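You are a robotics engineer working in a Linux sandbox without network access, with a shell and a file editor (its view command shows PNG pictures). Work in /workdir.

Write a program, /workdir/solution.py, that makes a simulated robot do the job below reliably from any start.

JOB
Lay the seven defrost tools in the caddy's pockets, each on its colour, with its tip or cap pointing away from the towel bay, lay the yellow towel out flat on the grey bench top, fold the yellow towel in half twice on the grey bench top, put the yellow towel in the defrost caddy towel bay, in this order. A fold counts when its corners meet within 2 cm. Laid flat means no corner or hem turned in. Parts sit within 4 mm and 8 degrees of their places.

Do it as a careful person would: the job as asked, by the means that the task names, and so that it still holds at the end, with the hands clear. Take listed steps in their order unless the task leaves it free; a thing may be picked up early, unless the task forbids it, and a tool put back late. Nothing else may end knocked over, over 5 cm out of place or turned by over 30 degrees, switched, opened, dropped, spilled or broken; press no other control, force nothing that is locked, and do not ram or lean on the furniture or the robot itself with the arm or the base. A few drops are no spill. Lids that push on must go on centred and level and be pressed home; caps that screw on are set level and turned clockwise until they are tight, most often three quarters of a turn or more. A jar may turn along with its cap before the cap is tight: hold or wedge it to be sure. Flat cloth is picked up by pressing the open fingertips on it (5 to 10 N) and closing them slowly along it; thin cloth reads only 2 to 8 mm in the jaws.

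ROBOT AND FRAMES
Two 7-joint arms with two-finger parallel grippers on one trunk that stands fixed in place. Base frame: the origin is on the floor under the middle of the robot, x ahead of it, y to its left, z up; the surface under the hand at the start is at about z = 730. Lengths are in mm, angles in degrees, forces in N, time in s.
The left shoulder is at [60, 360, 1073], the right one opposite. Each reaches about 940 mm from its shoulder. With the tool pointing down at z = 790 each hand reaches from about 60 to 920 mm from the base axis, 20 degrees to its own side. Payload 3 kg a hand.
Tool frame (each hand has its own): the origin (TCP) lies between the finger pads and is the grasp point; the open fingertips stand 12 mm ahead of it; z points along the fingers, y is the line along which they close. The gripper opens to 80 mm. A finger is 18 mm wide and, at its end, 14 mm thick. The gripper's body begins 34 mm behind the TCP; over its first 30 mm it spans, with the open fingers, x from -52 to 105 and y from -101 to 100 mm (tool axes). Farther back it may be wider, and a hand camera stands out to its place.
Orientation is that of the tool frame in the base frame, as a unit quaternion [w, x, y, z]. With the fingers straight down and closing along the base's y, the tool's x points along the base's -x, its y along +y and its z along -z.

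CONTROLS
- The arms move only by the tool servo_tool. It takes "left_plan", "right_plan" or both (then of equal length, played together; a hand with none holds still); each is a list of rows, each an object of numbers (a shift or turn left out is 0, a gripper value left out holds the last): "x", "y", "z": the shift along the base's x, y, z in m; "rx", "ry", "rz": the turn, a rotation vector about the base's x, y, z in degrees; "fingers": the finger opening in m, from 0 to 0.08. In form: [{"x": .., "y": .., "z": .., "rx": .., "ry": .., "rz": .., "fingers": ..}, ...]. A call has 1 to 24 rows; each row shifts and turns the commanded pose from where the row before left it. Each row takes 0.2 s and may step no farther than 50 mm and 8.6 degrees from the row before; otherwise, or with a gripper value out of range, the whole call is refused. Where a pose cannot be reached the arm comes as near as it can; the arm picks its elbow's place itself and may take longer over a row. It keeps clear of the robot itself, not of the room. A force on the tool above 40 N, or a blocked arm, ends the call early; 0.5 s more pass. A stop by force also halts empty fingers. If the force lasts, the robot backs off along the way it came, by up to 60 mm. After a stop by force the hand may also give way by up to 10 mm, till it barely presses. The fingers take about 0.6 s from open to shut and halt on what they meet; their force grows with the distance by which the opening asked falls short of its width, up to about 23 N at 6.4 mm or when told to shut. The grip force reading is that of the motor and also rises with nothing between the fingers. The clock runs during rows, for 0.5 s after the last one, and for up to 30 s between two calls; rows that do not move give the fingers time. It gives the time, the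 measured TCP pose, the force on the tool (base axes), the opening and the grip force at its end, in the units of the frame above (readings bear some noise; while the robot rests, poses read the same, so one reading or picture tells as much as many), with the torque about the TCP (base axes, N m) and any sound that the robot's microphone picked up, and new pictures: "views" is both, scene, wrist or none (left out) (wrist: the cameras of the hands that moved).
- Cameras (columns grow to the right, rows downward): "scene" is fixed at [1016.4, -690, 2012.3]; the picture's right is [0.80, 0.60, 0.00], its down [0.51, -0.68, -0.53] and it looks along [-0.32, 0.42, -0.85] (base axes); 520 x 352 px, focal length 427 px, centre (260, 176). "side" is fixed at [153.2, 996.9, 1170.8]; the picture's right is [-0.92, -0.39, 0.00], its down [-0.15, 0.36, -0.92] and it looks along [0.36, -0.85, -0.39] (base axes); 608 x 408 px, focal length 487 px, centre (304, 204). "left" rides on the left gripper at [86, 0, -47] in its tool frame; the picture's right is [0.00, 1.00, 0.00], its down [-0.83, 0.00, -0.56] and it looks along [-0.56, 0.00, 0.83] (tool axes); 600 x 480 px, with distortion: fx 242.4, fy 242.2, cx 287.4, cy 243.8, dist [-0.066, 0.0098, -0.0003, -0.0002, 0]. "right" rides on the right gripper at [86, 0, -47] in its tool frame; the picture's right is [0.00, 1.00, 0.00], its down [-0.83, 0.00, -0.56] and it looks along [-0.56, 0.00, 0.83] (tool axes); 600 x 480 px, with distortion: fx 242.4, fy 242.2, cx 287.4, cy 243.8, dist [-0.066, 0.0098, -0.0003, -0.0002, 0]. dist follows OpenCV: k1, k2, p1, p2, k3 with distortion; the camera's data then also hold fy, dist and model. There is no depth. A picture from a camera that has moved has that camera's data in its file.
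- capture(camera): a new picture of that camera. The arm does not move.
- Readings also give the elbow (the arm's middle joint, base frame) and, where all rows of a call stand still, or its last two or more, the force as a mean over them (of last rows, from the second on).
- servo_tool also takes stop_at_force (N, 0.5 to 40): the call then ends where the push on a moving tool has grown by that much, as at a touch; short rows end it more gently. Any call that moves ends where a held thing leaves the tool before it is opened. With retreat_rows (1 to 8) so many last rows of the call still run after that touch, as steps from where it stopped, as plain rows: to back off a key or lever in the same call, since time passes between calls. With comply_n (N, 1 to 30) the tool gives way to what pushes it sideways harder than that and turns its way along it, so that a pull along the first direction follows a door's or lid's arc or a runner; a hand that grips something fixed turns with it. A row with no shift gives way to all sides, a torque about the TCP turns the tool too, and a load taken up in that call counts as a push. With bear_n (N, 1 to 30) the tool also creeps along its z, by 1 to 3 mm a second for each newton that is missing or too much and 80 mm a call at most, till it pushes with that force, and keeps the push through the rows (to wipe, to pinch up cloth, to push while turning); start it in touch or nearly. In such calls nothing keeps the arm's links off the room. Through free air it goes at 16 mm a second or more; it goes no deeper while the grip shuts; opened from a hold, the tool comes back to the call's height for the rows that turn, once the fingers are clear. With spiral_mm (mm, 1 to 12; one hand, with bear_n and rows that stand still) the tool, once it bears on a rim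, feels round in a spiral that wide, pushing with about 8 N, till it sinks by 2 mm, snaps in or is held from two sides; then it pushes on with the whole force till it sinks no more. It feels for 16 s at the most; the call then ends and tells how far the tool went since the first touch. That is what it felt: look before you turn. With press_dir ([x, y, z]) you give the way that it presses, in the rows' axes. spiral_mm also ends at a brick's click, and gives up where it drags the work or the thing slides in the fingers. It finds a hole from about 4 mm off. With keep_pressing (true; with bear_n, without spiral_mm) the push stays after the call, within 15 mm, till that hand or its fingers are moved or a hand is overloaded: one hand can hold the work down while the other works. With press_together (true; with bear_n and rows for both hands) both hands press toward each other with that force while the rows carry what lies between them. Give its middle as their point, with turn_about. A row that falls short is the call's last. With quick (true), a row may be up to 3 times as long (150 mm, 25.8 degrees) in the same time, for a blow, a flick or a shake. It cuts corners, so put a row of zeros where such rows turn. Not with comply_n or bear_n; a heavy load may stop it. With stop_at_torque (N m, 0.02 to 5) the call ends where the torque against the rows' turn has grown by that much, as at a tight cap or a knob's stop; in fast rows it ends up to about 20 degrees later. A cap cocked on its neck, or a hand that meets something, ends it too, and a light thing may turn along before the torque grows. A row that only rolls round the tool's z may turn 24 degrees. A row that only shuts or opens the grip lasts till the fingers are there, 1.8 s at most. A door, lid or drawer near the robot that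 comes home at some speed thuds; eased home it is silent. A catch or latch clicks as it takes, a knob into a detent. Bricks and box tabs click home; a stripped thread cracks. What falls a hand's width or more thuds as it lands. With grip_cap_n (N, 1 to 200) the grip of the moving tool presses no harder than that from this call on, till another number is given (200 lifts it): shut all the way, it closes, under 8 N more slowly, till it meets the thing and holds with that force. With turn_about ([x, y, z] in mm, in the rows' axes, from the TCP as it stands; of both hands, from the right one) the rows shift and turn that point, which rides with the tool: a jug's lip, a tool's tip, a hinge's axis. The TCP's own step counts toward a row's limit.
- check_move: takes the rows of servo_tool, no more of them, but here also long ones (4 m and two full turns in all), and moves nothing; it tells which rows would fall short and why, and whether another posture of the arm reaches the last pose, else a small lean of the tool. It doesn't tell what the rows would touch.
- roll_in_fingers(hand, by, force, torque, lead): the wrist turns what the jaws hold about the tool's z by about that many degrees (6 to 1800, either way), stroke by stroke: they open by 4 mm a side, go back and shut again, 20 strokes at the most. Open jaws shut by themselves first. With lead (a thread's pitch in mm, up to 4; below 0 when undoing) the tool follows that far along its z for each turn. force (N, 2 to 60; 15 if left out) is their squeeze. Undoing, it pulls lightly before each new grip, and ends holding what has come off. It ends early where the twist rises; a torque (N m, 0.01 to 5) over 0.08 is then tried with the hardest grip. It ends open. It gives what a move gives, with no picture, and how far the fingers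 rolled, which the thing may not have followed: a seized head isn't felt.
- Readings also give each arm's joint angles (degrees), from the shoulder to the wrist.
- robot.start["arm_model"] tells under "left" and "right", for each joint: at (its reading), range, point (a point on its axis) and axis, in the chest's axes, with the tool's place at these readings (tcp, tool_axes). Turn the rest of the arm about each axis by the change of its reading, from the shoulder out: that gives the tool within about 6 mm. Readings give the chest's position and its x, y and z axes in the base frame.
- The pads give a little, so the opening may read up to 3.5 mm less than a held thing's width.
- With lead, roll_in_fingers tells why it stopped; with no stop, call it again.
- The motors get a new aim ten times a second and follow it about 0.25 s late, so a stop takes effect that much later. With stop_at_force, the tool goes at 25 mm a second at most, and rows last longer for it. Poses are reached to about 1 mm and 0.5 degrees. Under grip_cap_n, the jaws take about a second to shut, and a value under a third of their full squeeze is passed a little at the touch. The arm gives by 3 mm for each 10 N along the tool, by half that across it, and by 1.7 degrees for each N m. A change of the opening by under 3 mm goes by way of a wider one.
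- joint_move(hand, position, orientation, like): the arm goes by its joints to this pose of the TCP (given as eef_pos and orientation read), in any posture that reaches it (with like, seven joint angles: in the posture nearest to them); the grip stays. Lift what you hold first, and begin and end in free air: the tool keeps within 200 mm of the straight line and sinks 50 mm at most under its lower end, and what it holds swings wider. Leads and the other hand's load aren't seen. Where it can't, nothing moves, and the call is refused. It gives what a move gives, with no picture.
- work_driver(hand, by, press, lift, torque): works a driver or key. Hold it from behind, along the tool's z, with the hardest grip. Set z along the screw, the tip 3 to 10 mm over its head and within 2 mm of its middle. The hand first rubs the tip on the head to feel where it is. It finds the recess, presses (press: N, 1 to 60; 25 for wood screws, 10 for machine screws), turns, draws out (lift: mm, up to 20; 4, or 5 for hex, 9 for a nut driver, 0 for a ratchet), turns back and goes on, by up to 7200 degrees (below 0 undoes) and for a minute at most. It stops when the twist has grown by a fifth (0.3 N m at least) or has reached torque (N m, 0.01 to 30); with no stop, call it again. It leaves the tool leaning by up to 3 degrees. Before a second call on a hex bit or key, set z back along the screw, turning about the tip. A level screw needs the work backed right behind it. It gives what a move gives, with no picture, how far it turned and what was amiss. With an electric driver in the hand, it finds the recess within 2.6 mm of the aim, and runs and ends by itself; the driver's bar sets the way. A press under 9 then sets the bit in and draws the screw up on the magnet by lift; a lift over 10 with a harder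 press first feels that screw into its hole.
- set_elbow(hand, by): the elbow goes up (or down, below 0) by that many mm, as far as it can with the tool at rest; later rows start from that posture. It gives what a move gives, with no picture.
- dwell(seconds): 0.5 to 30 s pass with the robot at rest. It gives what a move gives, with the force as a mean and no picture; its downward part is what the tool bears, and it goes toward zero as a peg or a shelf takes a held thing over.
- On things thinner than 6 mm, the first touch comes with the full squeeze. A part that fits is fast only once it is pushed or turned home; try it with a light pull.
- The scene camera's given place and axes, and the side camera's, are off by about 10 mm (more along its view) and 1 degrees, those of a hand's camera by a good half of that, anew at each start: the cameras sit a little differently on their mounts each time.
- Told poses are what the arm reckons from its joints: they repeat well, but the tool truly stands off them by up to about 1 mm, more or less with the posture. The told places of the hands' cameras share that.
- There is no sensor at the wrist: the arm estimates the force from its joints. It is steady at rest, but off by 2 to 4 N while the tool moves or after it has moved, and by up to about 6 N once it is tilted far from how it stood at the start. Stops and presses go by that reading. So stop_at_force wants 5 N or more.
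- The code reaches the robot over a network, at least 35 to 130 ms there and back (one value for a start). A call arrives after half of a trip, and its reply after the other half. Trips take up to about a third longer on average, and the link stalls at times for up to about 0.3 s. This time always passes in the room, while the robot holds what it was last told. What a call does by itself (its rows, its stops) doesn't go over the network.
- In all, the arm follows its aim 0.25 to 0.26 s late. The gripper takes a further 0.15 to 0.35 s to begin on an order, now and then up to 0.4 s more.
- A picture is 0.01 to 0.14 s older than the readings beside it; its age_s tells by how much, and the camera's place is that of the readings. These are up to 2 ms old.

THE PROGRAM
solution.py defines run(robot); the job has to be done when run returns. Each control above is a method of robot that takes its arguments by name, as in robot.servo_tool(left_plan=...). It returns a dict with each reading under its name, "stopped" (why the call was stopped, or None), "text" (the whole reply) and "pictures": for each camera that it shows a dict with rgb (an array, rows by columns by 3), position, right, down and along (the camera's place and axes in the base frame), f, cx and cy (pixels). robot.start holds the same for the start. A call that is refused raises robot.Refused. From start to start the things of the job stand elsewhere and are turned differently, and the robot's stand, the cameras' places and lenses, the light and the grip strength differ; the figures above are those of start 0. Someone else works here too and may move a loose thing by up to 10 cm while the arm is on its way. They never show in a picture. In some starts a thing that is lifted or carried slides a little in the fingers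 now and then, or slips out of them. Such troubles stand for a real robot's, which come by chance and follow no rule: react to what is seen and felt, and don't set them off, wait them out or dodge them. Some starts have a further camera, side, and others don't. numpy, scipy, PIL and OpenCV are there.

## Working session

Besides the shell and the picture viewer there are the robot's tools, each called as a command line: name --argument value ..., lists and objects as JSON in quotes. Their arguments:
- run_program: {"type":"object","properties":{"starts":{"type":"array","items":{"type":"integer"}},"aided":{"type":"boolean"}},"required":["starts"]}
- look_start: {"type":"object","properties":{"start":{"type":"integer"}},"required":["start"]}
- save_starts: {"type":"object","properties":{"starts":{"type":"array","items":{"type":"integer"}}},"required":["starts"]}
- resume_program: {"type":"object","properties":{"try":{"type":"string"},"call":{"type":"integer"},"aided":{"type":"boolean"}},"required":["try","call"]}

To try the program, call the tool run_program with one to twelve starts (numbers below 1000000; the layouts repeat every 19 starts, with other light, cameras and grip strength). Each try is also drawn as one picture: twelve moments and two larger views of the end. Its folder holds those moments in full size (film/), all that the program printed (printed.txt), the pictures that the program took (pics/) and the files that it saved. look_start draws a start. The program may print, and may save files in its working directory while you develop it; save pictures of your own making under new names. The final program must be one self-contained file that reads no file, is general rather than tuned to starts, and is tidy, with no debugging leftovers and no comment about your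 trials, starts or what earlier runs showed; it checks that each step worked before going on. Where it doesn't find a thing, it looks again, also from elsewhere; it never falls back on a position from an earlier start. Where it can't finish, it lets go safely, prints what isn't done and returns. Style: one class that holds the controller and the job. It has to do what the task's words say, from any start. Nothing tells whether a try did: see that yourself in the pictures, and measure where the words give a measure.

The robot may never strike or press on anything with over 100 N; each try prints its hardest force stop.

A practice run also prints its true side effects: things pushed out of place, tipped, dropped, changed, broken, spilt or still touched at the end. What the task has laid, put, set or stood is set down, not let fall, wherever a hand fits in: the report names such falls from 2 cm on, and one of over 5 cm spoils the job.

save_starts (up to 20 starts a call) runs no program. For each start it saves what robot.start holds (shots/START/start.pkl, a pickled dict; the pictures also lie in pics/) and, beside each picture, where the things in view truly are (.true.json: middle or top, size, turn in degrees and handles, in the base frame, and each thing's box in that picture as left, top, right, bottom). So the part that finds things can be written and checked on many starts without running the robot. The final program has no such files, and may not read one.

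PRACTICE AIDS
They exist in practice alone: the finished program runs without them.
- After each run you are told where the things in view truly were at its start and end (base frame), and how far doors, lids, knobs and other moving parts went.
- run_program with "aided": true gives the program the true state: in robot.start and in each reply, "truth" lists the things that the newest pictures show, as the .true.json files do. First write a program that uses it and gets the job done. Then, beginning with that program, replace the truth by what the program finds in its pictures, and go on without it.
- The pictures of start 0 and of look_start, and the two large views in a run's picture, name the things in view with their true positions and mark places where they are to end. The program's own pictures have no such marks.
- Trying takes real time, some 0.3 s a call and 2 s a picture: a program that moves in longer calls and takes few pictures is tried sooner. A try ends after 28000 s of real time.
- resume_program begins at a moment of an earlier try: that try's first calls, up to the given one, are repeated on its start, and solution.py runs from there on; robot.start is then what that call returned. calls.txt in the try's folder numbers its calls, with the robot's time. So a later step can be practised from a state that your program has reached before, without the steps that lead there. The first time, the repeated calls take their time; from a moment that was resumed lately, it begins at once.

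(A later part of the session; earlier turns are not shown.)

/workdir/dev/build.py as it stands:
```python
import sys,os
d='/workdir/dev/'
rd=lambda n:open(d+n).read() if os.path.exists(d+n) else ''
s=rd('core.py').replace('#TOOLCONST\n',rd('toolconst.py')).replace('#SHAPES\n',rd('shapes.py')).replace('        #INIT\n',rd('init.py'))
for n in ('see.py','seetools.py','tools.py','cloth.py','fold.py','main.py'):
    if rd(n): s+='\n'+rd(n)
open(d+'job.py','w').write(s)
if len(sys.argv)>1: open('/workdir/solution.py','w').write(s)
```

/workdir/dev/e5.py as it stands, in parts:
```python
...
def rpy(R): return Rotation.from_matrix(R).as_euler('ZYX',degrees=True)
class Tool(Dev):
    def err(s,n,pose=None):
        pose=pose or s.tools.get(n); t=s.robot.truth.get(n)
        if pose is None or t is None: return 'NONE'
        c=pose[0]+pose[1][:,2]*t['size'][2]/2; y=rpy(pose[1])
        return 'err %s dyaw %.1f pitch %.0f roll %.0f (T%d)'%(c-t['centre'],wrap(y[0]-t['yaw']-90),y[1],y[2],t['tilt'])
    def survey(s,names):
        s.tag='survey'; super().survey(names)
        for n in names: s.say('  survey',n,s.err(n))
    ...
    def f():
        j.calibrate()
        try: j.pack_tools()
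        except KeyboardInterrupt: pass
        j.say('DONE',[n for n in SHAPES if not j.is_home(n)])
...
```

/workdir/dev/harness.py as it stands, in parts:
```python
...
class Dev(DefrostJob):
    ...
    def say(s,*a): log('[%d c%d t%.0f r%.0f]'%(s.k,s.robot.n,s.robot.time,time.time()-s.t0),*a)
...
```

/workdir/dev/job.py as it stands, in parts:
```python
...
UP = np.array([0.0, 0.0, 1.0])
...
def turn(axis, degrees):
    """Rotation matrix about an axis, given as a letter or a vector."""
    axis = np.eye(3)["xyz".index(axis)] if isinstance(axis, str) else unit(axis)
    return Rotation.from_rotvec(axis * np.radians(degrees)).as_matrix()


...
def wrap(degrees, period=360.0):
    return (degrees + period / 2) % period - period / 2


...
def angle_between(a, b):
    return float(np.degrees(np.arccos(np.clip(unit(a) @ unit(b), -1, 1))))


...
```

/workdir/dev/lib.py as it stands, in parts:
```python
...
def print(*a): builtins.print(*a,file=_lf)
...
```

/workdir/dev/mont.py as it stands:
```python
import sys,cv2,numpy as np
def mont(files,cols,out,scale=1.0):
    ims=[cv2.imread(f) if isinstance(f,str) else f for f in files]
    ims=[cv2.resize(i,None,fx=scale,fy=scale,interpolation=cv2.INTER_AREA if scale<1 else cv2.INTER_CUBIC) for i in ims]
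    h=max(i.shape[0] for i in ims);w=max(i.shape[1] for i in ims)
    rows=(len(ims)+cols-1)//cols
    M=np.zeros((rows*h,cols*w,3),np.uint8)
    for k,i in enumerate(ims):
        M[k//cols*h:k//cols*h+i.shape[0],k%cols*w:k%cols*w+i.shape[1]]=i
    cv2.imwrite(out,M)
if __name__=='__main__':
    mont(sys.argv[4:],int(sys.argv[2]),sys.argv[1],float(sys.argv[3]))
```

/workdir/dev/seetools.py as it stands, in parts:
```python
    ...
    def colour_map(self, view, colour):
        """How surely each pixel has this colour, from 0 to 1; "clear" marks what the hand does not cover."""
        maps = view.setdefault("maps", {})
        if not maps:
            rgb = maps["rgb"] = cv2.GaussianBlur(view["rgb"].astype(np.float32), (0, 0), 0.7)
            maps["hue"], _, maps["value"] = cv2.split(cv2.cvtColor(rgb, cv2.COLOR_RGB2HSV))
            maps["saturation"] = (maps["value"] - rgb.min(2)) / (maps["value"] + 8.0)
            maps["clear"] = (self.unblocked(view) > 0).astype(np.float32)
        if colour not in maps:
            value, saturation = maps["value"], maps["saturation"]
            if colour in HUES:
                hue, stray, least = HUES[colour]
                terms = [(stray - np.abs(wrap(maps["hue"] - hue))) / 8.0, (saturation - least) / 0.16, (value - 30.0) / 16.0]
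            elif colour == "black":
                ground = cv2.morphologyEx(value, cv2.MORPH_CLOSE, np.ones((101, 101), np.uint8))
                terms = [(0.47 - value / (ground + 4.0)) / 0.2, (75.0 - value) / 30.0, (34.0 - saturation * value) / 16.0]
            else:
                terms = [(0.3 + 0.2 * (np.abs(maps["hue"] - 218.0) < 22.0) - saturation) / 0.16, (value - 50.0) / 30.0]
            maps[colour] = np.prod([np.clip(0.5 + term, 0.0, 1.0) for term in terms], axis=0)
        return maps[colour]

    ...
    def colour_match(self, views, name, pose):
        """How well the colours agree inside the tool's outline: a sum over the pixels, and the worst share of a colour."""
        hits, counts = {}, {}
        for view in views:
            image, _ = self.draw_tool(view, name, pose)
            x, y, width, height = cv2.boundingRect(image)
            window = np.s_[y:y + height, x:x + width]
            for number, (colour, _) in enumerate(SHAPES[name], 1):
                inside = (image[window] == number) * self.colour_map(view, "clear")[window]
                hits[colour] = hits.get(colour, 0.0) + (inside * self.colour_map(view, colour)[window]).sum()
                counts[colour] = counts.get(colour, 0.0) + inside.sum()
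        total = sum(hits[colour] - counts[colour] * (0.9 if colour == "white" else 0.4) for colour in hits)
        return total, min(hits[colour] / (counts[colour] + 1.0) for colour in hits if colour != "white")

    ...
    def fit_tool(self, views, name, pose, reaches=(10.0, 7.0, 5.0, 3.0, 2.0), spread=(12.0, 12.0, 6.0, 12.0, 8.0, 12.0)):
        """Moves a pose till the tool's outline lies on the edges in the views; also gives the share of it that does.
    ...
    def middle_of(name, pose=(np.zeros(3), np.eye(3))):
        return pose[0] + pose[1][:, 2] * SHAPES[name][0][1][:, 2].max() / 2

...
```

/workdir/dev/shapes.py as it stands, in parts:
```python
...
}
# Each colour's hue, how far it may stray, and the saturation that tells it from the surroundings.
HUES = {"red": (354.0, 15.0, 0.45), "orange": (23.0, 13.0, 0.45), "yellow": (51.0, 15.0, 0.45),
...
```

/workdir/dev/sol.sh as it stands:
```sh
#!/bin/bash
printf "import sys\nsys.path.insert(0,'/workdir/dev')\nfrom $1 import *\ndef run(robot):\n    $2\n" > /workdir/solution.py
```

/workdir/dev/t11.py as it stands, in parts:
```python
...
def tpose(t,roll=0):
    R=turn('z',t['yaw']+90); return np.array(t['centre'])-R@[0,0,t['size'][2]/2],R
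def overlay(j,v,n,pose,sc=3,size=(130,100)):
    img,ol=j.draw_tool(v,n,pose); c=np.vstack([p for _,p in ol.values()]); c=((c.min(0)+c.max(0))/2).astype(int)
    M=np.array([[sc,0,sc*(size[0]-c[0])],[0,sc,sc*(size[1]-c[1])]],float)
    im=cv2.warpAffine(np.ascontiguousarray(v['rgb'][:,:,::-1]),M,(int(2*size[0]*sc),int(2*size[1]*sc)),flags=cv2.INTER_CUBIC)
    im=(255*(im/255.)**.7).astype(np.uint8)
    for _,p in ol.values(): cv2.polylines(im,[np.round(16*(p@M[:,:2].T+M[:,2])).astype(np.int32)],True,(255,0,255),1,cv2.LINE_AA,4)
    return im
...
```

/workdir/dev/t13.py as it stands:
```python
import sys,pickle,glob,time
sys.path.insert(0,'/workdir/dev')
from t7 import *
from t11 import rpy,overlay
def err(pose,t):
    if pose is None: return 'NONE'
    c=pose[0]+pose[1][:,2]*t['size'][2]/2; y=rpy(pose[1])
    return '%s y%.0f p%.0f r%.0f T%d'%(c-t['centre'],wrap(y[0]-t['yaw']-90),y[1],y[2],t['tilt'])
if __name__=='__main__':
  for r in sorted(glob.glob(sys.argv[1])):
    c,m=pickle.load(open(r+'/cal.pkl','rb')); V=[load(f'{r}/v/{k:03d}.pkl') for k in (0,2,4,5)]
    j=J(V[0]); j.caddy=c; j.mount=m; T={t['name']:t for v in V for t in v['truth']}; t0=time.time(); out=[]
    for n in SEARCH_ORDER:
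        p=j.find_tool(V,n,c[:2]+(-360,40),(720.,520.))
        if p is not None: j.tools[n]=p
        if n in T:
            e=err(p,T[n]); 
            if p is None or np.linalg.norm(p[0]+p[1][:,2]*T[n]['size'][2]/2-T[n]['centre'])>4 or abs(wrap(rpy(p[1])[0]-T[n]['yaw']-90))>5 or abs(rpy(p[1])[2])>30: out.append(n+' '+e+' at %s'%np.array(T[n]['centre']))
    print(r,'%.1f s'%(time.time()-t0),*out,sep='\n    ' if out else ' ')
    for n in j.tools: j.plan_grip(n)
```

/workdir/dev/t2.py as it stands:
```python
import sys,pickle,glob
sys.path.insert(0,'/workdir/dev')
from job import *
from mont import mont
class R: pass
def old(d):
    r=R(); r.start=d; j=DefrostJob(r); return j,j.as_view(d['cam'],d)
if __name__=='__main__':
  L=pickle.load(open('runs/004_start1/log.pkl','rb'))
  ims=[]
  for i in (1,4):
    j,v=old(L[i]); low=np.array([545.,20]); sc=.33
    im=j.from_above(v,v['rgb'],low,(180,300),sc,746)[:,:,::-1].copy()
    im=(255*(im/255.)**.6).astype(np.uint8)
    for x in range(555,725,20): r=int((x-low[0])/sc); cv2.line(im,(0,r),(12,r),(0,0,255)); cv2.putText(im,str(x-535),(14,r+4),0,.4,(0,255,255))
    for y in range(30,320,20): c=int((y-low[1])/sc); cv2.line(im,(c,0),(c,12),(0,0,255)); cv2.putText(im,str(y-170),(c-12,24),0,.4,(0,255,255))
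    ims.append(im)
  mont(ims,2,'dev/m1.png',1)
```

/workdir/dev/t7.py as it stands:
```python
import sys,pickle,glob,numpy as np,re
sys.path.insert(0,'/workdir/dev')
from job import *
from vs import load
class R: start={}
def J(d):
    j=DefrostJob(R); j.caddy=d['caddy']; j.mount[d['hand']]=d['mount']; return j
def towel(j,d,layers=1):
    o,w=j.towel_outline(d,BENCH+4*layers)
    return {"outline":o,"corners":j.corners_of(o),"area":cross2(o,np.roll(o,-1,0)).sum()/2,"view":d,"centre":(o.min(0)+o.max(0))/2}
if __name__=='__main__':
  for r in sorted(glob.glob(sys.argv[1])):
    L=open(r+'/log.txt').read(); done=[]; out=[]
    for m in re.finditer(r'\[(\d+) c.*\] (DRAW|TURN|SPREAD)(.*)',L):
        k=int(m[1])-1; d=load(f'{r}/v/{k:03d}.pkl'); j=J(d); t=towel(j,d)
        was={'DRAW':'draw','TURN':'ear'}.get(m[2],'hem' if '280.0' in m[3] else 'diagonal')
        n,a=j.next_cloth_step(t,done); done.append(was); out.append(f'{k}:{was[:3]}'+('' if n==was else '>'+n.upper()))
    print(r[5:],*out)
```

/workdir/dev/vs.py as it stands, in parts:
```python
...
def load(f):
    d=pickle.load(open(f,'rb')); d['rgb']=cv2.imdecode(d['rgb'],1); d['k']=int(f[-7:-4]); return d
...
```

```bash
cd /workdir; cat > dev/t14.py <<'E'
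from t13 import *
from t11 import tpose
from mont import mont
ims=[]
for r,n in (('024_start10','frost scraper'),('024_start11','frost scraper'),('024_start9','seal wax stick'),('024_start8','de-icer spray')):
    r='runs/'+r; c,m=pickle.load(open(r+'/cal.pkl','rb')); V=[load(f'{r}/v/{k:03d}.pkl') for k in (0,2,4,5)]
    j=J(V[0]); j.caddy=c; j.mount=m; T={t['name']:t for v in V for t in v['truth']}; print(c,m['left'],V[0]['focal'],V[0]['centre'],V[0]['dist'].round(4).tolist())
    ims+=[overlay(j,v,n,tpose(T[n]),3,(80,50)) for v in V]
mont(ims,4,'dev/m1.png',1)
E
python3 dev/t14.py
```

```text
[585.9 220.3   0.1] [-1.1 -0.3  2.  -0.6 -0.2 -0.3] [242.4 242.2] [287.4 243.8] [-0.066, 0.0098, -0.0003, -0.0002, 0.0]
[636.4 171.6   0.1] [ 5.4  2.4 -6.   0.5 -0.1  0.1] [242.4 242.2] [287.4 243.8] [-0.066, 0.0098, -0.0003, -0.0002, 0.0]
[586.5 220.9   0. ] [ 2.8 -0.3 -4.1 -0.4  0.1  0.1] [242.4 242.2] [287.4 243.8] [-0.066, 0.0098, -0.0003, -0.0002, 0.0]
[534.5 170.   -0.1] [-6.   2.5 -2.5  0.3  0.   0.1] [242.4 242.2] [287.4 243.8] [-0.066, 0.0098, -0.0003, -0.0002, 0.0]
```

View /workdir/dev/m1.png

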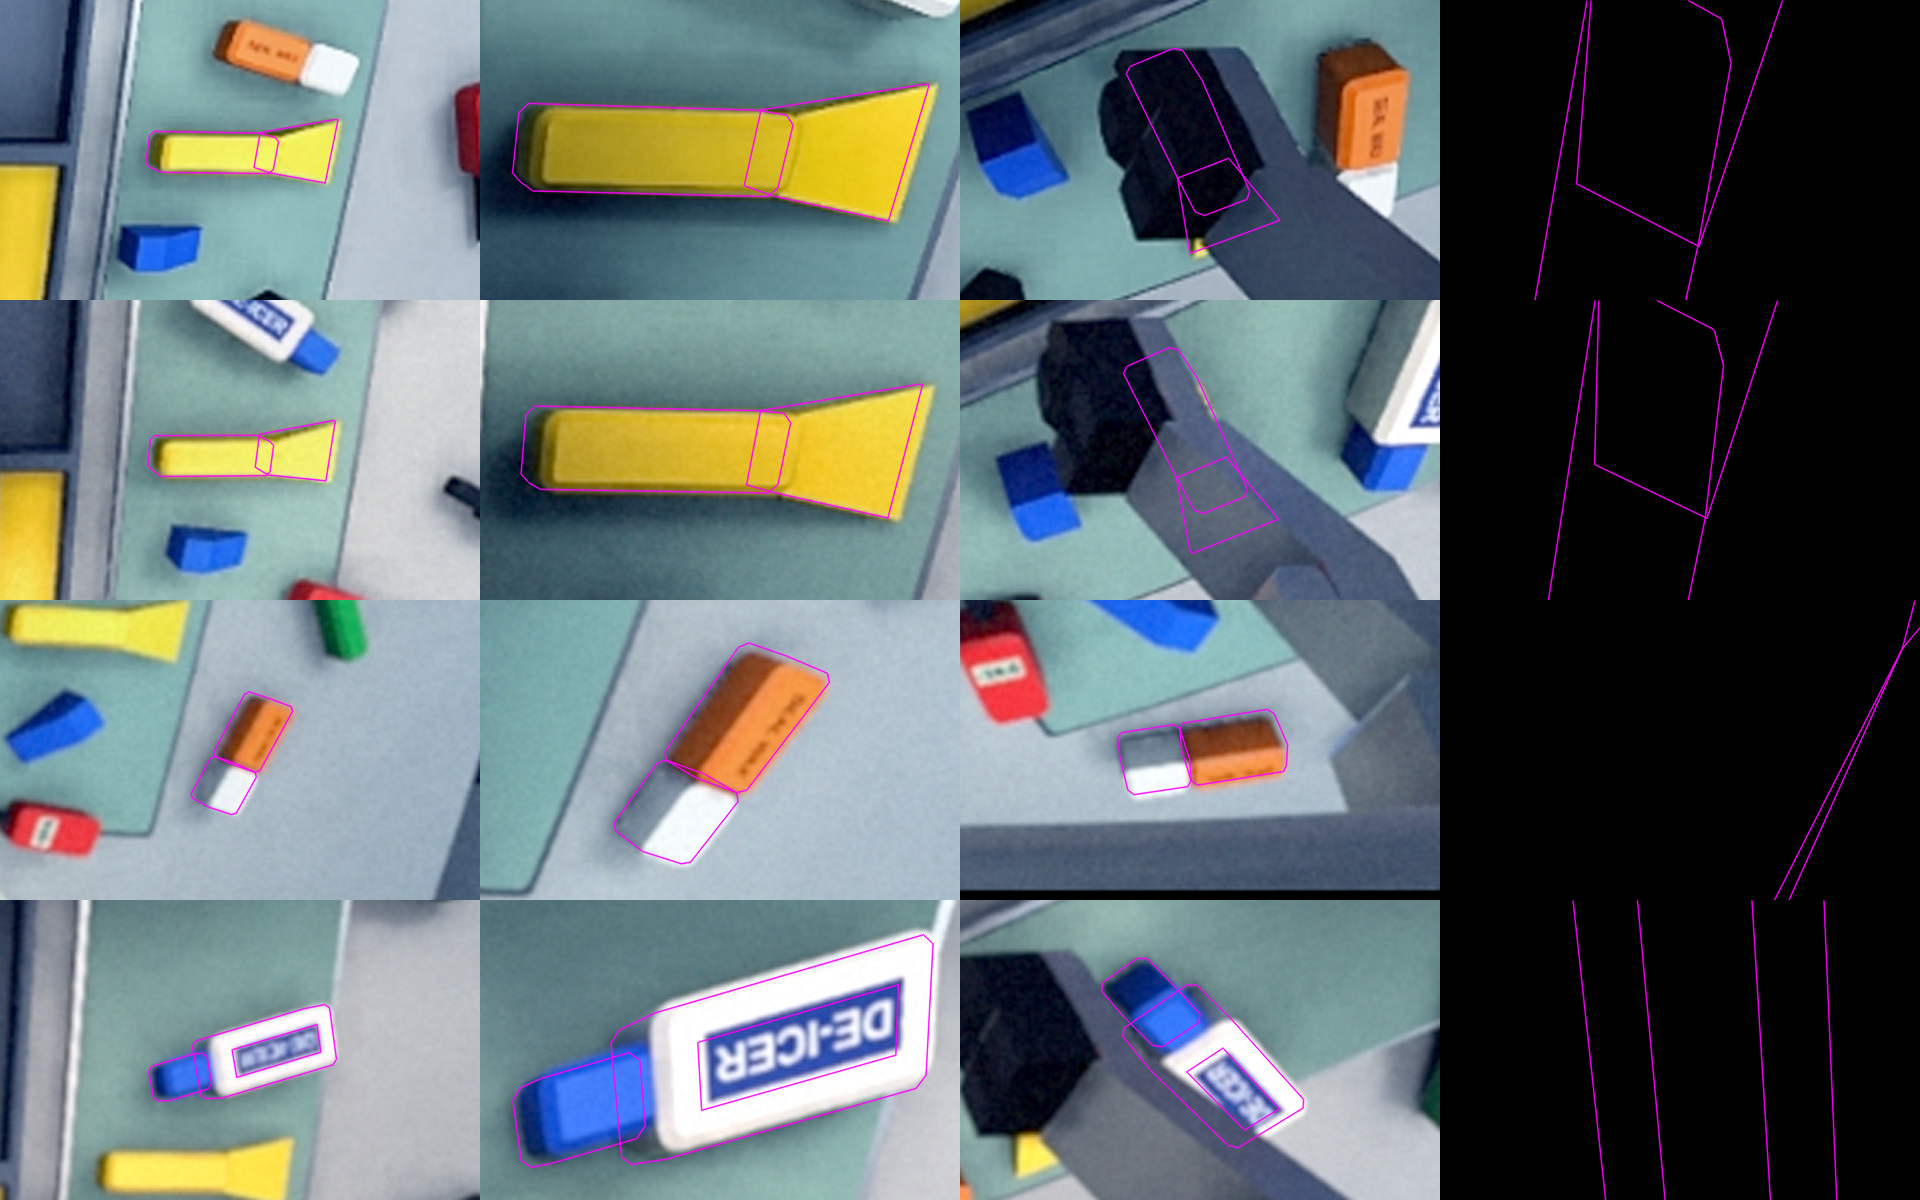

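```bash
cd /workdir/dev; python3 - <<'E'
s=open('seetools.py').read()
s=s.replace('''                inside = (image[window] == number) * self.colour_map(view, "clear")[window]
                hits[colour] = hits.get(colour, 0.0) + (inside * self.colour_map(view, colour)[window]).sum()
                counts[colour] = counts.get(colour, 0.0) + inside.sum()''','''                inside = (image[window] == number) * self.colour_map(view, "clear")[window]
                hits[colour] = hits.get(colour, 0.0) + (inside * self.colour_map(view, colour)[window]).sum()
                counts[colour] = counts.get(colour, 0.0) + inside.sum() * (0.35 if number == LABEL else 1.0)''')
s=s.replace("(value - 30.0) / 16.0]","(value - 20.0) / 16.0]")
open('seetools.py','w').write(s)
s=open('shapes.py').read()
s=s.replace("# Each colour's hue","LABEL = 3  # a third part is a printed label\n# Each colour's hue")
open('shapes.py','w').write(s)
s=open('e5.py').read()
s=s.replace("    def survey(s,names):","""    helped=True
    def find_tool(s,views,n,low,size):
        p=super().find_tool(views,n,low,size); t=s.robot.truth.get(n)
        if not s.helped or t is None or not np.all(np.abs(np.array(t['centre'][:2])-low-np.array(size)/2)<np.array(size)/2-20): return p
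        if p is None or np.linalg.norm(s.middle_of(n,p)-t['centre'])>12 or abs(wrap(rpy(p[1])[0]-t['yaw']-90))>15 and t['tilt']<60 or abs(angle_between(p[1][:,2],UP)-t['tilt'])>25:
            s.say('  WRONG',n,s.err(n,p) if p else None); F=[]
            for yaw in ((0,) if t['tilt']<60 else range(0,360,30)):
              for roll in ((0,) if t['tilt']<60 else (90,-90)):
                R=turn('z',t['yaw']+90+yaw)@turn('x',roll); F.append(s.fit_tool(views,n,(np.array(t['centre'])-R[:,2]*t['size'][2]/2,R)))
            p=max(F,key=lambda f:f[1])[0]
        return p
    def survey(s,names):""")
open('e5.py','w').write(s)
E
python3 build.py; ./sol.sh e5 "go(robot,9)"
```

```text
(no output)
```

run_program --starts '[19,23,24,25,26,28,30,32,34,35,36,37]' --aided true

```text
start 19: the program ran to its end; ended at 283 s after 205 calls; force stops 0; side effects: none; picture: runs/027_start19/film.png
truly, at the start (base frame, mm): frost scraper middle [599.0, 486.0, 748.0], turned -26.0 degrees; seal brush middle [326.0, 402.0, 739.0], turned 167.0 degrees; de-icer spray middle [448.0, 415.0, 749.0], turned 0.0 degrees; drain bung middle [346.0, 532.0, 741.0], turned 14.0 degrees; door wedge middle [517.0, 375.0, 750.0], turned 163.0 degrees; probe thermometer middle [678.0, 415.0, 748.0], turned 0.0 degrees; seal wax stick middle [502.0, 492.0, 748.0], turned 165.0 degrees; yellow towel middle [744.0, -425.0, 758.0], its own corners [[692.0, -334.0, 736.0], [745.0, -450.0, 733.0], [787.0, -548.0, 733.0], [691.0, -367.0, 760.0]], 19% lying open; grey bench top top [725.0, -275.0, 730.0], turned -90.0 degrees; defrost caddy towel bay top [463.0, 170.0, 734.0], turned -90.0 degrees; defrost caddy middle [535.0, 170.0, 742.0], turned -90.0 degrees; tool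 board middle [535.0, 415.0, 734.0], turned -90.0 degrees; leaflet middle [843.0, 115.0, 863.0], turned -90.0 degrees
truly, at the end (base frame, mm): frost scraper middle [635.0, 276.0, 756.0], turned -90.0 degrees; seal brush middle [314.0, 403.0, 739.0], turned 173.0 degrees; de-icer spray middle [634.0, 187.0, 757.0], turned -90.0 degrees; drain bung middle [666.0, 141.0, 757.0], turned -89.0 degrees; door wedge middle [600.0, 142.0, 758.0], turned -89.0 degrees; probe thermometer middle [634.0, 101.0, 756.0], turned -90.0 degrees; seal wax stick middle [635.0, 56.0, 756.0], turned -90.0 degrees; yellow towel middle [744.0, -425.0, 758.0], its own corners [[692.0, -334.0, 736.0], [745.0, -450.0, 733.0], [787.0, -548.0, 733.0], [691.0, -367.0, 760.0]], 19% lying open; grey bench top top [725.0, -275.0, 730.0], turned -90.0 degrees; defrost caddy towel bay top [463.0, 170.0, 734.0], turned -90.0 degrees; tool board middle [535.0, 415.0, 734.0], turned -90.0 degrees; defrost caddy middle [535.0, 170.0, 742.0], turned -90.0 degrees; leaflet middle [843.0, 115.0, 863.0], turned -90.0 degrees

start 23: the program ran to its end; ended at 367 s after 279 calls; force stops 0; side effects: none; picture: runs/027_start23/film.png
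truly, at the start (base frame, mm): frost scraper middle [664.0, 406.0, 748.0], turned 1.0 degrees; seal brush middle [485.0, 459.0, 753.0], turned -88.0 degrees; de-icer spray middle [560.0, 580.0, 741.0], turned 36.0 degrees; drain bung middle [724.0, 447.0, 749.0], turned 1.0 degrees; door wedge middle [450.0, 406.0, 747.0], turned 141.0 degrees; probe thermometer middle [777.0, 408.0, 748.0], turned 1.0 degrees; seal wax stick middle [602.0, 405.0, 748.0], turned 1.0 degrees; yellow towel middle [850.0, -343.0, 758.0], its own corners [[813.0, -245.0, 736.0], [851.0, -368.0, 733.0], [877.0, -471.0, 734.0], [804.0, -284.0, 762.0]], 19% lying open; grey bench top top [825.0, -275.0, 730.0], turned -90.0 degrees; defrost caddy towel bay top [563.0, 170.0, 734.0], turned -90.0 degrees; defrost caddy middle [635.0, 170.0, 742.0], turned -90.0 degrees; tool board middle [634.0, 406.0, 734.0], turned -89.0 degrees
truly, at the end (base frame, mm): frost scraper middle [736.0, 276.0, 756.0], turned -92.0 degrees; seal brush middle [736.0, 229.0, 761.0], turned -90.0 degrees; de-icer spray middle [735.0, 186.0, 757.0], turned -90.0 degrees; drain bung middle [768.0, 141.0, 757.0], turned -91.0 degrees; door wedge middle [699.0, 139.0, 758.0], turned -91.0 degrees; probe thermometer middle [735.0, 97.0, 756.0], turned -90.0 degrees; seal wax stick middle [735.0, 56.0, 756.0], turned -90.0 degrees; yellow towel middle [850.0, -343.0, 758.0], its own corners [[813.0, -245.0, 736.0], [851.0, -368.0, 733.0], [877.0, -471.0, 734.0], [804.0, -284.0, 762.0]], 19% lying open; grey bench top top [825.0, -275.0, 730.0], turned -90.0 degrees; defrost caddy towel bay top [564.0, 170.0, 734.0], turned -90.0 degrees; defrost caddy middle [636.0, 169.0, 742.0], turned -90.0 degrees; leaflet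 middle [996.0, 232.0, 863.0], turned -81.0 degrees; tool board middle [634.0, 406.0, 734.0], turned -89.0 degrees

start 24: the program ran to its end; ended at 361 s after 274 calls; force stops 0; side effects: none; picture: runs/027_start24/film.png
truly, at the start (base frame, mm): frost scraper middle [600.0, 390.0, 748.0], turned -163.0 degrees; seal brush middle [340.0, 407.0, 750.0], turned -41.0 degrees; de-icer spray middle [425.0, 493.0, 748.0], turned 3.0 degrees; drain bung middle [658.0, 543.0, 741.0], turned 93.0 degrees; door wedge middle [497.0, 380.0, 750.0], turned -17.0 degrees; probe thermometer middle [676.0, 413.0, 748.0], turned 1.0 degrees; seal wax stick middle [542.0, 564.0, 740.0], turned -69.0 degrees; yellow towel middle [633.0, -341.0, 757.0], its own corners [[545.0, -287.0, 736.0], [641.0, -359.0, 733.0], [712.0, -449.0, 733.0], [561.0, -300.0, 748.0]], 21% lying open; grey bench top top [725.0, -275.0, 730.0], turned -90.0 degrees; defrost caddy towel bay top [463.0, 170.0, 734.0], turned -90.0 degrees; defrost caddy middle [535.0, 170.0, 742.0], turned -90.0 degrees; tool board middle [533.0, 411.0, 734.0], turned -89.0 degrees; leaflet middle [862.0, 194.0, 863.0], turned -96.0 degrees
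truly, at the end (base frame, mm): frost scraper middle [636.0, 275.0, 756.0], turned -89.0 degrees; seal brush middle [636.0, 230.0, 761.0], turned -90.0 degrees; de-icer spray middle [635.0, 187.0, 757.0], turned -90.0 degrees; drain bung middle [668.0, 142.0, 757.0], turned -90.0 degrees; door wedge middle [598.0, 141.0, 758.0], turned -90.0 degrees; probe thermometer middle [635.0, 101.0, 756.0], turned -90.0 degrees; seal wax stick middle [635.0, 55.0, 756.0], turned -90.0 degrees; yellow towel middle [633.0, -341.0, 757.0], its own corners [[545.0, -287.0, 736.0], [641.0, -359.0, 733.0], [712.0, -449.0, 733.0], [561.0, -300.0, 748.0]], 21% lying open; grey bench top top [725.0, -275.0, 730.0], turned -90.0 degrees; defrost caddy towel bay top [463.0, 170.0, 734.0], turned -90.0 degrees; tool board middle [533.0, 411.0, 734.0], turned -89.0 degrees

start 25: the program ran to its end; ended at 219 s after 156 calls; force stops 0; side effects: none; picture: runs/027_start25/film.png
truly, at the start (base frame, mm): frost scraper middle [520.0, 448.0, 748.0], turned -2.0 degrees; seal brush middle [330.0, 485.0, 753.0], turned -178.0 degrees; de-icer spray middle [436.0, 515.0, 746.0], turned 144.0 degrees; drain bung middle [274.0, 360.0, 741.0], turned -22.0 degrees; door wedge middle [524.0, 320.0, 741.0], turned 142.0 degrees; probe thermometer middle [588.0, 493.0, 748.0], turned -155.0 degrees; seal wax stick middle [625.0, 380.0, 748.0], turned 49.0 degrees; yellow towel middle [569.0, -374.0, 757.0], its own corners [[483.0, -318.0, 737.0], [580.0, -388.0, 733.0], [644.0, -482.0, 733.0], [505.0, -344.0, 756.0]], 20% lying open; grey bench top top [675.0, -275.0, 730.0], turned -90.0 degrees; defrost caddy towel bay top [413.0, 170.0, 734.0], turned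 -90.0 degrees; leaflet middle [809.0, 227.0, 863.0], turned -87.0 degrees; defrost caddy middle [485.0, 170.0, 742.0], turned -90.0 degrees; tool board middle [485.0, 415.0, 734.0], turned -90.0 degrees
truly, at the end (base frame, mm): frost scraper middle [520.0, 448.0, 748.0], turned -2.0 degrees; seal brush middle [585.0, 230.0, 761.0], turned -90.0 degrees; de-icer spray middle [585.0, 188.0, 757.0], turned -90.0 degrees; drain bung middle [274.0, 360.0, 741.0], turned -22.0 degrees; door wedge middle [524.0, 320.0, 741.0], turned 142.0 degrees; probe thermometer middle [585.0, 101.0, 756.0], turned -90.0 degrees; seal wax stick middle [585.0, 55.0, 756.0], turned -91.0 degrees; yellow towel middle [569.0, -374.0, 757.0], its own corners [[483.0, -318.0, 737.0], [580.0, -388.0, 733.0], [644.0, -482.0, 733.0], [505.0, -344.0, 756.0]], 20% lying open; grey bench top top [675.0, -275.0, 730.0], turned -90.0 degrees; defrost caddy towel bay top [413.0, 170.0, 734.0], turned -90.0 degrees; leaflet middle [818.0, 228.0, 863.0], turned -88.0 degrees; defrost caddy middle [485.0, 170.0, 742.0], turned -90.0 degrees; tool board middle [485.0, 415.0, 734.0], turned -90.0 degrees; picking board middle [750.0, 350.0, 467.0], turned -90.0 degrees; white capped vial middle [663.0, 565.0, 495.0], turned -134.0 degrees; twelve well store rack middle [690.0, 550.0, 480.0], turned -90.0 degrees

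start 26: the program ran to its end; ended at 208 s after 162 calls; force stops 0; side effects: none; picture: runs/027_start26/film.png
truly, at the start (base frame, mm): frost scraper middle [521.0, 335.0, 748.0], turned -177.0 degrees; seal brush middle [393.0, 512.0, 745.0], turned -86.0 degrees; de-icer spray middle [594.0, 539.0, 741.0], turned -47.0 degrees; drain bung middle [289.0, 369.0, 745.0], turned 106.0 degrees; door wedge middle [336.0, 295.0, 750.0], turned -117.0 degrees; probe thermometer middle [628.0, 365.0, 748.0], turned 0.0 degrees; seal wax stick middle [404.0, 361.0, 748.0], turned -105.0 degrees; yellow towel middle [685.0, -401.0, 758.0], its own corners [[587.0, -367.0, 736.0], [700.0, -411.0, 733.0], [789.0, -486.0, 733.0], [613.0, -383.0, 753.0]], 21% lying open; grey bench top top [675.0, -325.0, 730.0], turned -90.0 degrees; defrost caddy towel bay top [413.0, 120.0, 734.0], turned -90.0 degrees; defrost caddy middle [485.0, 120.0, 742.0], turned -90.0 degrees; tool board middle [485.0, 365.0, 734.0], turned -90.0 degrees; leaflet middle [833.0, 93.0, 863.0], turned -101.0 degrees
truly, at the end (base frame, mm): frost scraper middle [521.0, 335.0, 748.0], turned -177.0 degrees; seal brush middle [586.0, 178.0, 761.0], turned -90.0 degrees; de-icer spray middle [584.0, 134.0, 757.0], turned -90.0 degrees; drain bung middle [289.0, 369.0, 745.0], turned 106.0 degrees; door wedge middle [548.0, 91.0, 758.0], turned -89.0 degrees; probe thermometer middle [586.0, 49.0, 756.0], turned -90.0 degrees; seal wax stick middle [583.0, 3.0, 756.0], turned -90.0 degrees; yellow towel middle [685.0, -401.0, 758.0], its own corners [[587.0, -367.0, 736.0], [700.0, -411.0, 733.0], [789.0, -486.0, 733.0], [613.0, -383.0, 753.0]], 21% lying open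; grey bench top top [675.0, -325.0, 730.0], turned -90.0 degrees; defrost caddy towel bay top [413.0, 119.0, 734.0], turned -90.0 degrees; leaflet middle [833.0, 93.0, 863.0], turned -101.0 degrees; defrost caddy middle [485.0, 119.0, 742.0], turned -90.0 degrees; tool board middle [485.0, 365.0, 734.0], turned -90.0 degrees

start 28: the program ran to its end; ended at 362 s after 266 calls; force stops 0; side effects: none; picture: runs/027_start28/film.png
truly, at the start (base frame, mm): frost scraper middle [613.0, 470.0, 748.0], turned -3.0 degrees; seal brush middle [581.0, 626.0, 745.0], turned 118.0 degrees; de-icer spray middle [445.0, 479.0, 749.0], turned -35.0 degrees; drain bung middle [443.0, 604.0, 741.0], turned 157.0 degrees; door wedge middle [679.0, 448.0, 750.0], turned -138.0 degrees; probe thermometer middle [742.0, 433.0, 748.0], turned 169.0 degrees; seal wax stick middle [701.0, 593.0, 740.0], turned -108.0 degrees; yellow towel middle [805.0, -319.0, 758.0], its own corners [[748.0, -232.0, 736.0], [810.0, -345.0, 733.0], [862.0, -434.0, 733.0], [748.0, -268.0, 758.0]], 19% lying open; grey bench top top [775.0, -225.0, 730.0], turned -90.0 degrees; defrost caddy towel bay top [513.0, 220.0, 734.0], turned -90.0 degrees; tool board middle [583.0, 472.0, 734.0], turned -93.0 degrees; defrost caddy middle [585.0, 220.0, 742.0], turned -90.0 degrees; leaflet middle [940.0, 255.0, 863.0], turned -76.0 degrees
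truly, at the end (base frame, mm): frost scraper middle [613.0, 470.0, 748.0], turned -3.0 degrees; seal brush middle [686.0, 282.0, 761.0], turned -90.0 degrees; de-icer spray middle [684.0, 237.0, 757.0], turned -89.0 degrees; drain bung middle [718.0, 191.0, 757.0], turned -90.0 degrees; door wedge middle [648.0, 193.0, 758.0], turned -90.0 degrees; probe thermometer middle [684.0, 151.0, 756.0], turned -89.0 degrees; seal wax stick middle [684.0, 106.0, 756.0], turned -91.0 degrees; yellow towel middle [805.0, -319.0, 758.0], its own corners [[748.0, -232.0, 736.0], [810.0, -345.0, 733.0], [862.0, -434.0, 733.0], [748.0, -268.0, 758.0]], 19% lying open; grey bench top top [775.0, -225.0, 730.0], turned -90.0 degrees; defrost caddy towel bay top [513.0, 221.0, 734.0], turned -90.0 degrees; leaflet middle [945.0, 255.0, 863.0], turned -78.0 degrees; defrost caddy middle [585.0, 221.0, 742.0], turned -90.0 degrees; tool board middle [583.0, 472.0, 734.0], turned -93.0 degrees

start 30: the program ran to its end; ended at 311 s after 233 calls; force stops 0; side effects: none; picture: runs/027_start30/film.png
truly, at the start (base frame, mm): frost scraper middle [665.0, 415.0, 748.0], turned 0.0 degrees; seal brush middle [447.0, 418.0, 750.0], turned 37.0 degrees; de-icer spray middle [580.0, 412.0, 749.0], turned -31.0 degrees; drain bung middle [703.0, 588.0, 741.0], turned 153.0 degrees; door wedge middle [728.0, 397.0, 750.0], turned -6.0 degrees; probe thermometer middle [782.0, 509.0, 746.0], turned -19.0 degrees; seal wax stick middle [527.0, 509.0, 743.0], turned -96.0 degrees; yellow towel middle [752.0, -401.0, 757.0], its own corners [[673.0, -333.0, 736.0], [757.0, -418.0, 733.0], [820.0, -514.0, 733.0], [695.0, -365.0, 763.0]], 21% lying open; grey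 bench top top [825.0, -275.0, 730.0], turned -90.0 degrees; defrost caddy towel bay top [563.0, 170.0, 734.0], turned -90.0 degrees; defrost caddy middle [635.0, 170.0, 742.0], turned -90.0 degrees; tool board middle [635.0, 415.0, 734.0], turned -90.0 degrees
truly, at the end (base frame, mm): frost scraper middle [665.0, 415.0, 748.0], turned 0.0 degrees; seal brush middle [734.0, 229.0, 761.0], turned -90.0 degrees; de-icer spray middle [734.0, 184.0, 757.0], turned -90.0 degrees; drain bung middle [767.0, 141.0, 757.0], turned -91.0 degrees; door wedge middle [699.0, 142.0, 758.0], turned -90.0 degrees; probe thermometer middle [735.0, 98.0, 756.0], turned -89.0 degrees; seal wax stick middle [733.0, 54.0, 756.0], turned -90.0 degrees; yellow towel middle [752.0, -401.0, 757.0], its own corners [[673.0, -333.0, 736.0], [757.0, -418.0, 733.0], [820.0, -514.0, 733.0], [695.0, -365.0, 763.0]], 21% lying open; grey bench top top [825.0, -275.0, 730.0], turned -90.0 degrees; defrost caddy towel bay top [563.0, 170.0, 734.0], turned -90.0 degrees; defrost caddy middle [635.0, 169.0, 742.0], turned -90.0 degrees; leaflet middle [984.0, 181.0, 863.0], turned -99.0 degrees; tool board middle [635.0, 415.0, 734.0], turned -90.0 degrees

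start 32: the program ran to its end; ended at 316 s after 231 calls; force stops 0; side effects: none; picture: runs/027_start32/film.png
truly, at the start (base frame, mm): frost scraper middle [614.0, 373.0, 748.0], turned 3.0 degrees; seal brush middle [446.0, 364.0, 753.0], turned 3.0 degrees; de-icer spray middle [485.0, 379.0, 749.0], turned 3.0 degrees; drain bung middle [536.0, 503.0, 741.0], turned -150.0 degrees; door wedge middle [467.0, 521.0, 742.0], turned -139.0 degrees; probe thermometer middle [752.0, 447.0, 748.0], turned -95.0 degrees; seal wax stick middle [646.0, 523.0, 740.0], turned 171.0 degrees; yellow towel middle [733.0, -473.0, 756.0], its own corners [[654.0, -403.0, 736.0], [737.0, -491.0, 733.0], [797.0, -588.0, 733.0], [674.0, -435.0, 761.0]], 22% lying open; grey bench top top [775.0, -325.0, 730.0], turned -90.0 degrees; defrost caddy towel bay top [513.0, 120.0, 734.0], turned -90.0 degrees; defrost caddy middle [585.0, 120.0, 742.0], turned -90.0 degrees; tool board middle [584.0, 371.0, 734.0], turned -87.0 degrees; leaflet middle [922.0, 129.0, 863.0], turned -104.0 degrees
truly, at the end (base frame, mm): frost scraper middle [685.0, 227.0, 756.0], turned -90.0 degrees; seal brush middle [686.0, 181.0, 761.0], turned -90.0 degrees; de-icer spray middle [685.0, 138.0, 757.0], turned -90.0 degrees; drain bung middle [718.0, 94.0, 757.0], turned -90.0 degrees; door wedge middle [651.0, 92.0, 758.0], turned -90.0 degrees; probe thermometer middle [686.0, 51.0, 756.0], turned -90.0 degrees; seal wax stick middle [685.0, 6.0, 756.0], turned -90.0 degrees; yellow towel middle [733.0, -473.0, 756.0], its own corners [[654.0, -403.0, 736.0], [737.0, -491.0, 733.0], [797.0, -588.0, 733.0], [674.0, -435.0, 761.0]], 22% lying open; grey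 bench top top [775.0, -325.0, 730.0], turned -90.0 degrees; defrost caddy towel bay top [513.0, 121.0, 734.0], turned -90.0 degrees; defrost caddy middle [585.0, 121.0, 742.0], turned -90.0 degrees; leaflet middle [922.0, 129.0, 863.0], turned -104.0 degrees; tool board middle [584.0, 371.0, 734.0], turned -87.0 degrees

start 34: the program ran to its end; ended at 340 s after 254 calls; force stops 0; side effects: none; picture: runs/027_start34/film.png
truly, at the start (base frame, mm): frost scraper middle [665.0, 415.0, 748.0], turned -4.0 degrees; seal brush middle [496.0, 427.0, 753.0], turned -4.0 degrees; de-icer spray middle [450.0, 423.0, 745.0], turned 173.0 degrees; drain bung middle [599.0, 434.0, 749.0], turned -13.0 degrees; door wedge middle [721.0, 366.0, 750.0], turned -4.0 degrees; probe thermometer middle [661.0, 585.0, 740.0], turned 119.0 degrees; seal wax stick middle [793.0, 517.0, 744.0], turned 177.0 degrees; yellow towel middle [785.0, -393.0, 758.0], its own corners [[714.0, -317.0, 736.0], [793.0, -416.0, 733.0], [859.0, -498.0, 733.0], [722.0, -353.0, 762.0]], 19% lying open; grey bench top top [825.0, -275.0, 730.0], turned -90.0 degrees; defrost caddy towel bay top [563.0, 170.0, 734.0], turned -90.0 degrees; defrost caddy middle [635.0, 170.0, 742.0], turned -90.0 degrees; tool board middle [635.0, 417.0, 734.0], turned -94.0 degrees
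truly, at the end (base frame, mm): frost scraper middle [665.0, 415.0, 748.0], turned -4.0 degrees; seal brush middle [734.0, 230.0, 761.0], turned -90.0 degrees; de-icer spray middle [736.0, 186.0, 757.0], turned -90.0 degrees; drain bung middle [766.0, 143.0, 757.0], turned -88.0 degrees; door wedge middle [698.0, 144.0, 758.0], turned -90.0 degrees; probe thermometer middle [736.0, 101.0, 756.0], turned -90.0 degrees; seal wax stick middle [734.0, 56.0, 756.0], turned -91.0 degrees; yellow towel middle [785.0, -393.0, 758.0], its own corners [[714.0, -317.0, 736.0], [793.0, -416.0, 733.0], [859.0, -498.0, 733.0], [722.0, -353.0, 762.0]], 19% lying open; grey bench top top [825.0, -275.0, 730.0], turned -90.0 degrees; defrost caddy towel bay top [563.0, 171.0, 734.0], turned -90.0 degrees; defrost caddy middle [635.0, 171.0, 742.0], turned -90.0 degrees; leaflet middle [965.0, 126.0, 863.0], turned -94.0 degrees; tool board middle [635.0, 417.0, 734.0], turned -94.0 degrees

start 35: the program ran to its end; ended at 300 s after 225 calls; force stops 1, the hardest at 40 N; side effects: none; picture: runs/027_start35/film.png
truly, at the start (base frame, mm): frost scraper middle [721.0, 576.0, 740.0], turned 61.0 degrees; seal brush middle [593.0, 383.0, 753.0], turned -1.0 degrees; de-icer spray middle [446.0, 385.0, 749.0], turned -31.0 degrees; drain bung middle [670.0, 385.0, 749.0], turned 129.0 degrees; door wedge middle [508.0, 520.0, 745.0], turned 44.0 degrees; probe thermometer middle [678.0, 463.0, 748.0], turned 96.0 degrees; seal wax stick middle [553.0, 415.0, 748.0], turned 0.0 degrees; yellow towel middle [706.0, -322.0, 756.0], its own corners [[613.0, -275.0, 735.0], [716.0, -337.0, 733.0], [795.0, -419.0, 733.0], [632.0, -299.0, 755.0]],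 21% lying open; grey bench top top [775.0, -275.0, 730.0], turned -90.0 degrees; defrost caddy towel bay top [513.0, 170.0, 734.0], turned -90.0 degrees; tool board middle [585.0, 415.0, 734.0], turned -90.0 degrees; defrost caddy middle [585.0, 170.0, 742.0], turned -90.0 degrees; leaflet middle [908.0, 235.0, 863.0], turned -95.0 degrees
truly, at the end (base frame, mm): frost scraper middle [721.0, 576.0, 740.0], turned 61.0 degrees; seal brush middle [684.0, 228.0, 761.0], turned -90.0 degrees; de-icer spray middle [684.0, 185.0, 757.0], turned -90.0 degrees; drain bung middle [718.0, 140.0, 757.0], turned -90.0 degrees; door wedge middle [649.0, 141.0, 758.0], turned -89.0 degrees; probe thermometer middle [684.0, 100.0, 756.0], turned -90.0 degrees; seal wax stick middle [684.0, 55.0, 756.0], turned -89.0 degrees; yellow towel middle [706.0, -322.0, 756.0], its own corners [[613.0, -275.0, 735.0], [716.0, -337.0, 733.0], [795.0, -419.0, 733.0], [632.0, -299.0, 755.0]], 21% lying open; grey bench top top [775.0, -275.0, 730.0], turned -90.0 degrees; defrost caddy towel bay top [513.0, 169.0, 734.0], turned -90.0 degrees; leaflet middle [908.0, 235.0, 863.0], turned -95.0 degrees; defrost caddy middle [585.0, 169.0, 742.0], turned -90.0 degrees; tool board middle [585.0, 415.0, 734.0], turned -90.0 degrees; twelve well store rack middle [790.0, 550.0, 480.0], turned -90.0 degrees

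start 36: the program ran to its end; ended at 322 s after 227 calls; force stops 0; side effects: none; picture: runs/027_start36/film.png
truly, at the start (base frame, mm): frost scraper middle [615.0, 365.0, 748.0], turned 0.0 degrees; seal brush middle [429.0, 402.0, 753.0], turned 6.0 degrees; de-icer spray middle [493.0, 392.0, 749.0], turned 174.0 degrees; drain bung middle [569.0, 476.0, 740.0], turned -18.0 degrees; door wedge middle [737.0, 524.0, 742.0], turned -180.0 degrees; probe thermometer middle [726.0, 449.0, 746.0], turned 110.0 degrees; seal wax stick middle [381.0, 373.0, 740.0], turned 177.0 degrees; yellow towel middle [798.0, -447.0, 757.0], its own corners [[706.0, -404.0, 735.0], [810.0, -463.0, 733.0], [891.0, -542.0, 733.0], [721.0, -422.0, 752.0]], 21% lying open; grey bench top top [775.0, -325.0, 730.0], turned -90.0 degrees; defrost caddy towel bay top [513.0, 120.0, 734.0], turned -90.0 degrees; defrost caddy middle [585.0, 120.0, 742.0], turned -90.0 degrees; tool board middle [585.0, 365.0, 734.0], turned -90.0 degrees
truly, at the end (base frame, mm): frost scraper middle [685.0, 228.0, 756.0], turned -90.0 degrees; seal brush middle [685.0, 179.0, 761.0], turned -90.0 degrees; de-icer spray middle [685.0, 137.0, 757.0], turned -91.0 degrees; drain bung middle [569.0, 476.0, 740.0], turned -18.0 degrees; door wedge middle [648.0, 93.0, 758.0], turned -90.0 degrees; probe thermometer middle [686.0, 49.0, 756.0], turned -89.0 degrees; seal wax stick middle [686.0, 6.0, 756.0], turned -90.0 degrees; yellow towel middle [798.0, -447.0, 757.0], its own corners [[706.0, -404.0, 735.0], [810.0, -463.0, 733.0], [891.0, -542.0, 733.0], [721.0, -422.0, 752.0]], 21% lying open; grey bench top top [775.0, -325.0, 730.0], turned -90.0 degrees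; defrost caddy towel bay top [513.0, 120.0, 734.0], turned -90.0 degrees; leaflet middle [932.0, 175.0, 863.0], turned -79.0 degrees; tool board middle [585.0, 365.0, 734.0], turned -90.0 degrees; defrost caddy middle [585.0, 120.0, 742.0], turned -90.0 degrees

start 37: the program ran to its end; ended at 341 s after 254 calls; force stops 0; side effects: none; picture: runs/027_start37/film.png
truly, at the start (base frame, mm): frost scraper middle [649.0, 404.0, 748.0], turned 73.0 degrees; seal brush middle [331.0, 458.0, 745.0], turned -2.0 degrees; de-icer spray middle [413.0, 455.0, 749.0], turned -141.0 degrees; drain bung middle [659.0, 499.0, 749.0], turned 27.0 degrees; door wedge middle [583.0, 581.0, 742.0], turned -105.0 degrees; probe thermometer middle [412.0, 618.0, 740.0], turned -76.0 degrees; seal wax stick middle [503.0, 465.0, 748.0], turned 0.0 degrees; yellow towel middle [717.0, -286.0, 758.0], its own corners [[677.0, -190.0, 736.0], [720.0, -312.0, 733.0], [732.0, -425.0, 733.0], [674.0, -233.0, 758.0]], 20% lying open; grey bench top top [725.0, -225.0, 730.0], turned -90.0 degrees; defrost caddy towel bay top [463.0, 220.0, 734.0], turned -90.0 degrees; defrost caddy middle [535.0, 220.0, 742.0], turned -90.0 degrees; tool board middle [535.0, 465.0, 734.0], turned -90.0 degrees
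truly, at the end (base frame, mm): frost scraper middle [649.0, 404.0, 748.0], turned 73.0 degrees; seal brush middle [635.0, 280.0, 761.0], turned -90.0 degrees; de-icer spray middle [634.0, 235.0, 757.0], turned -90.0 degrees; drain bung middle [667.0, 192.0, 757.0], turned -90.0 degrees; door wedge middle [598.0, 192.0, 758.0], turned -90.0 degrees; probe thermometer middle [634.0, 148.0, 756.0], turned -89.0 degrees; seal wax stick middle [634.0, 104.0, 756.0], turned -91.0 degrees; yellow towel middle [717.0, -286.0, 758.0], its own corners [[677.0, -190.0, 736.0], [720.0, -312.0, 733.0], [732.0, -425.0, 733.0], [674.0, -233.0, 758.0]], 20% lying open; grey bench top top [725.0, -225.0, 730.0], turned -90.0 degrees; defrost caddy towel bay top [463.0, 220.0, 734.0], turned -90.0 degrees; defrost caddy middle [535.0, 220.0, 742.0], turned -90.0 degrees; leaflet middle [895.0, 168.0, 863.0], turned -103.0 degrees; tool board middle [535.0, 465.0, 734.0], turned -90.0 degrees; picking board middle [800.0, 400.0, 467.0], turned -90.0 degrees
```

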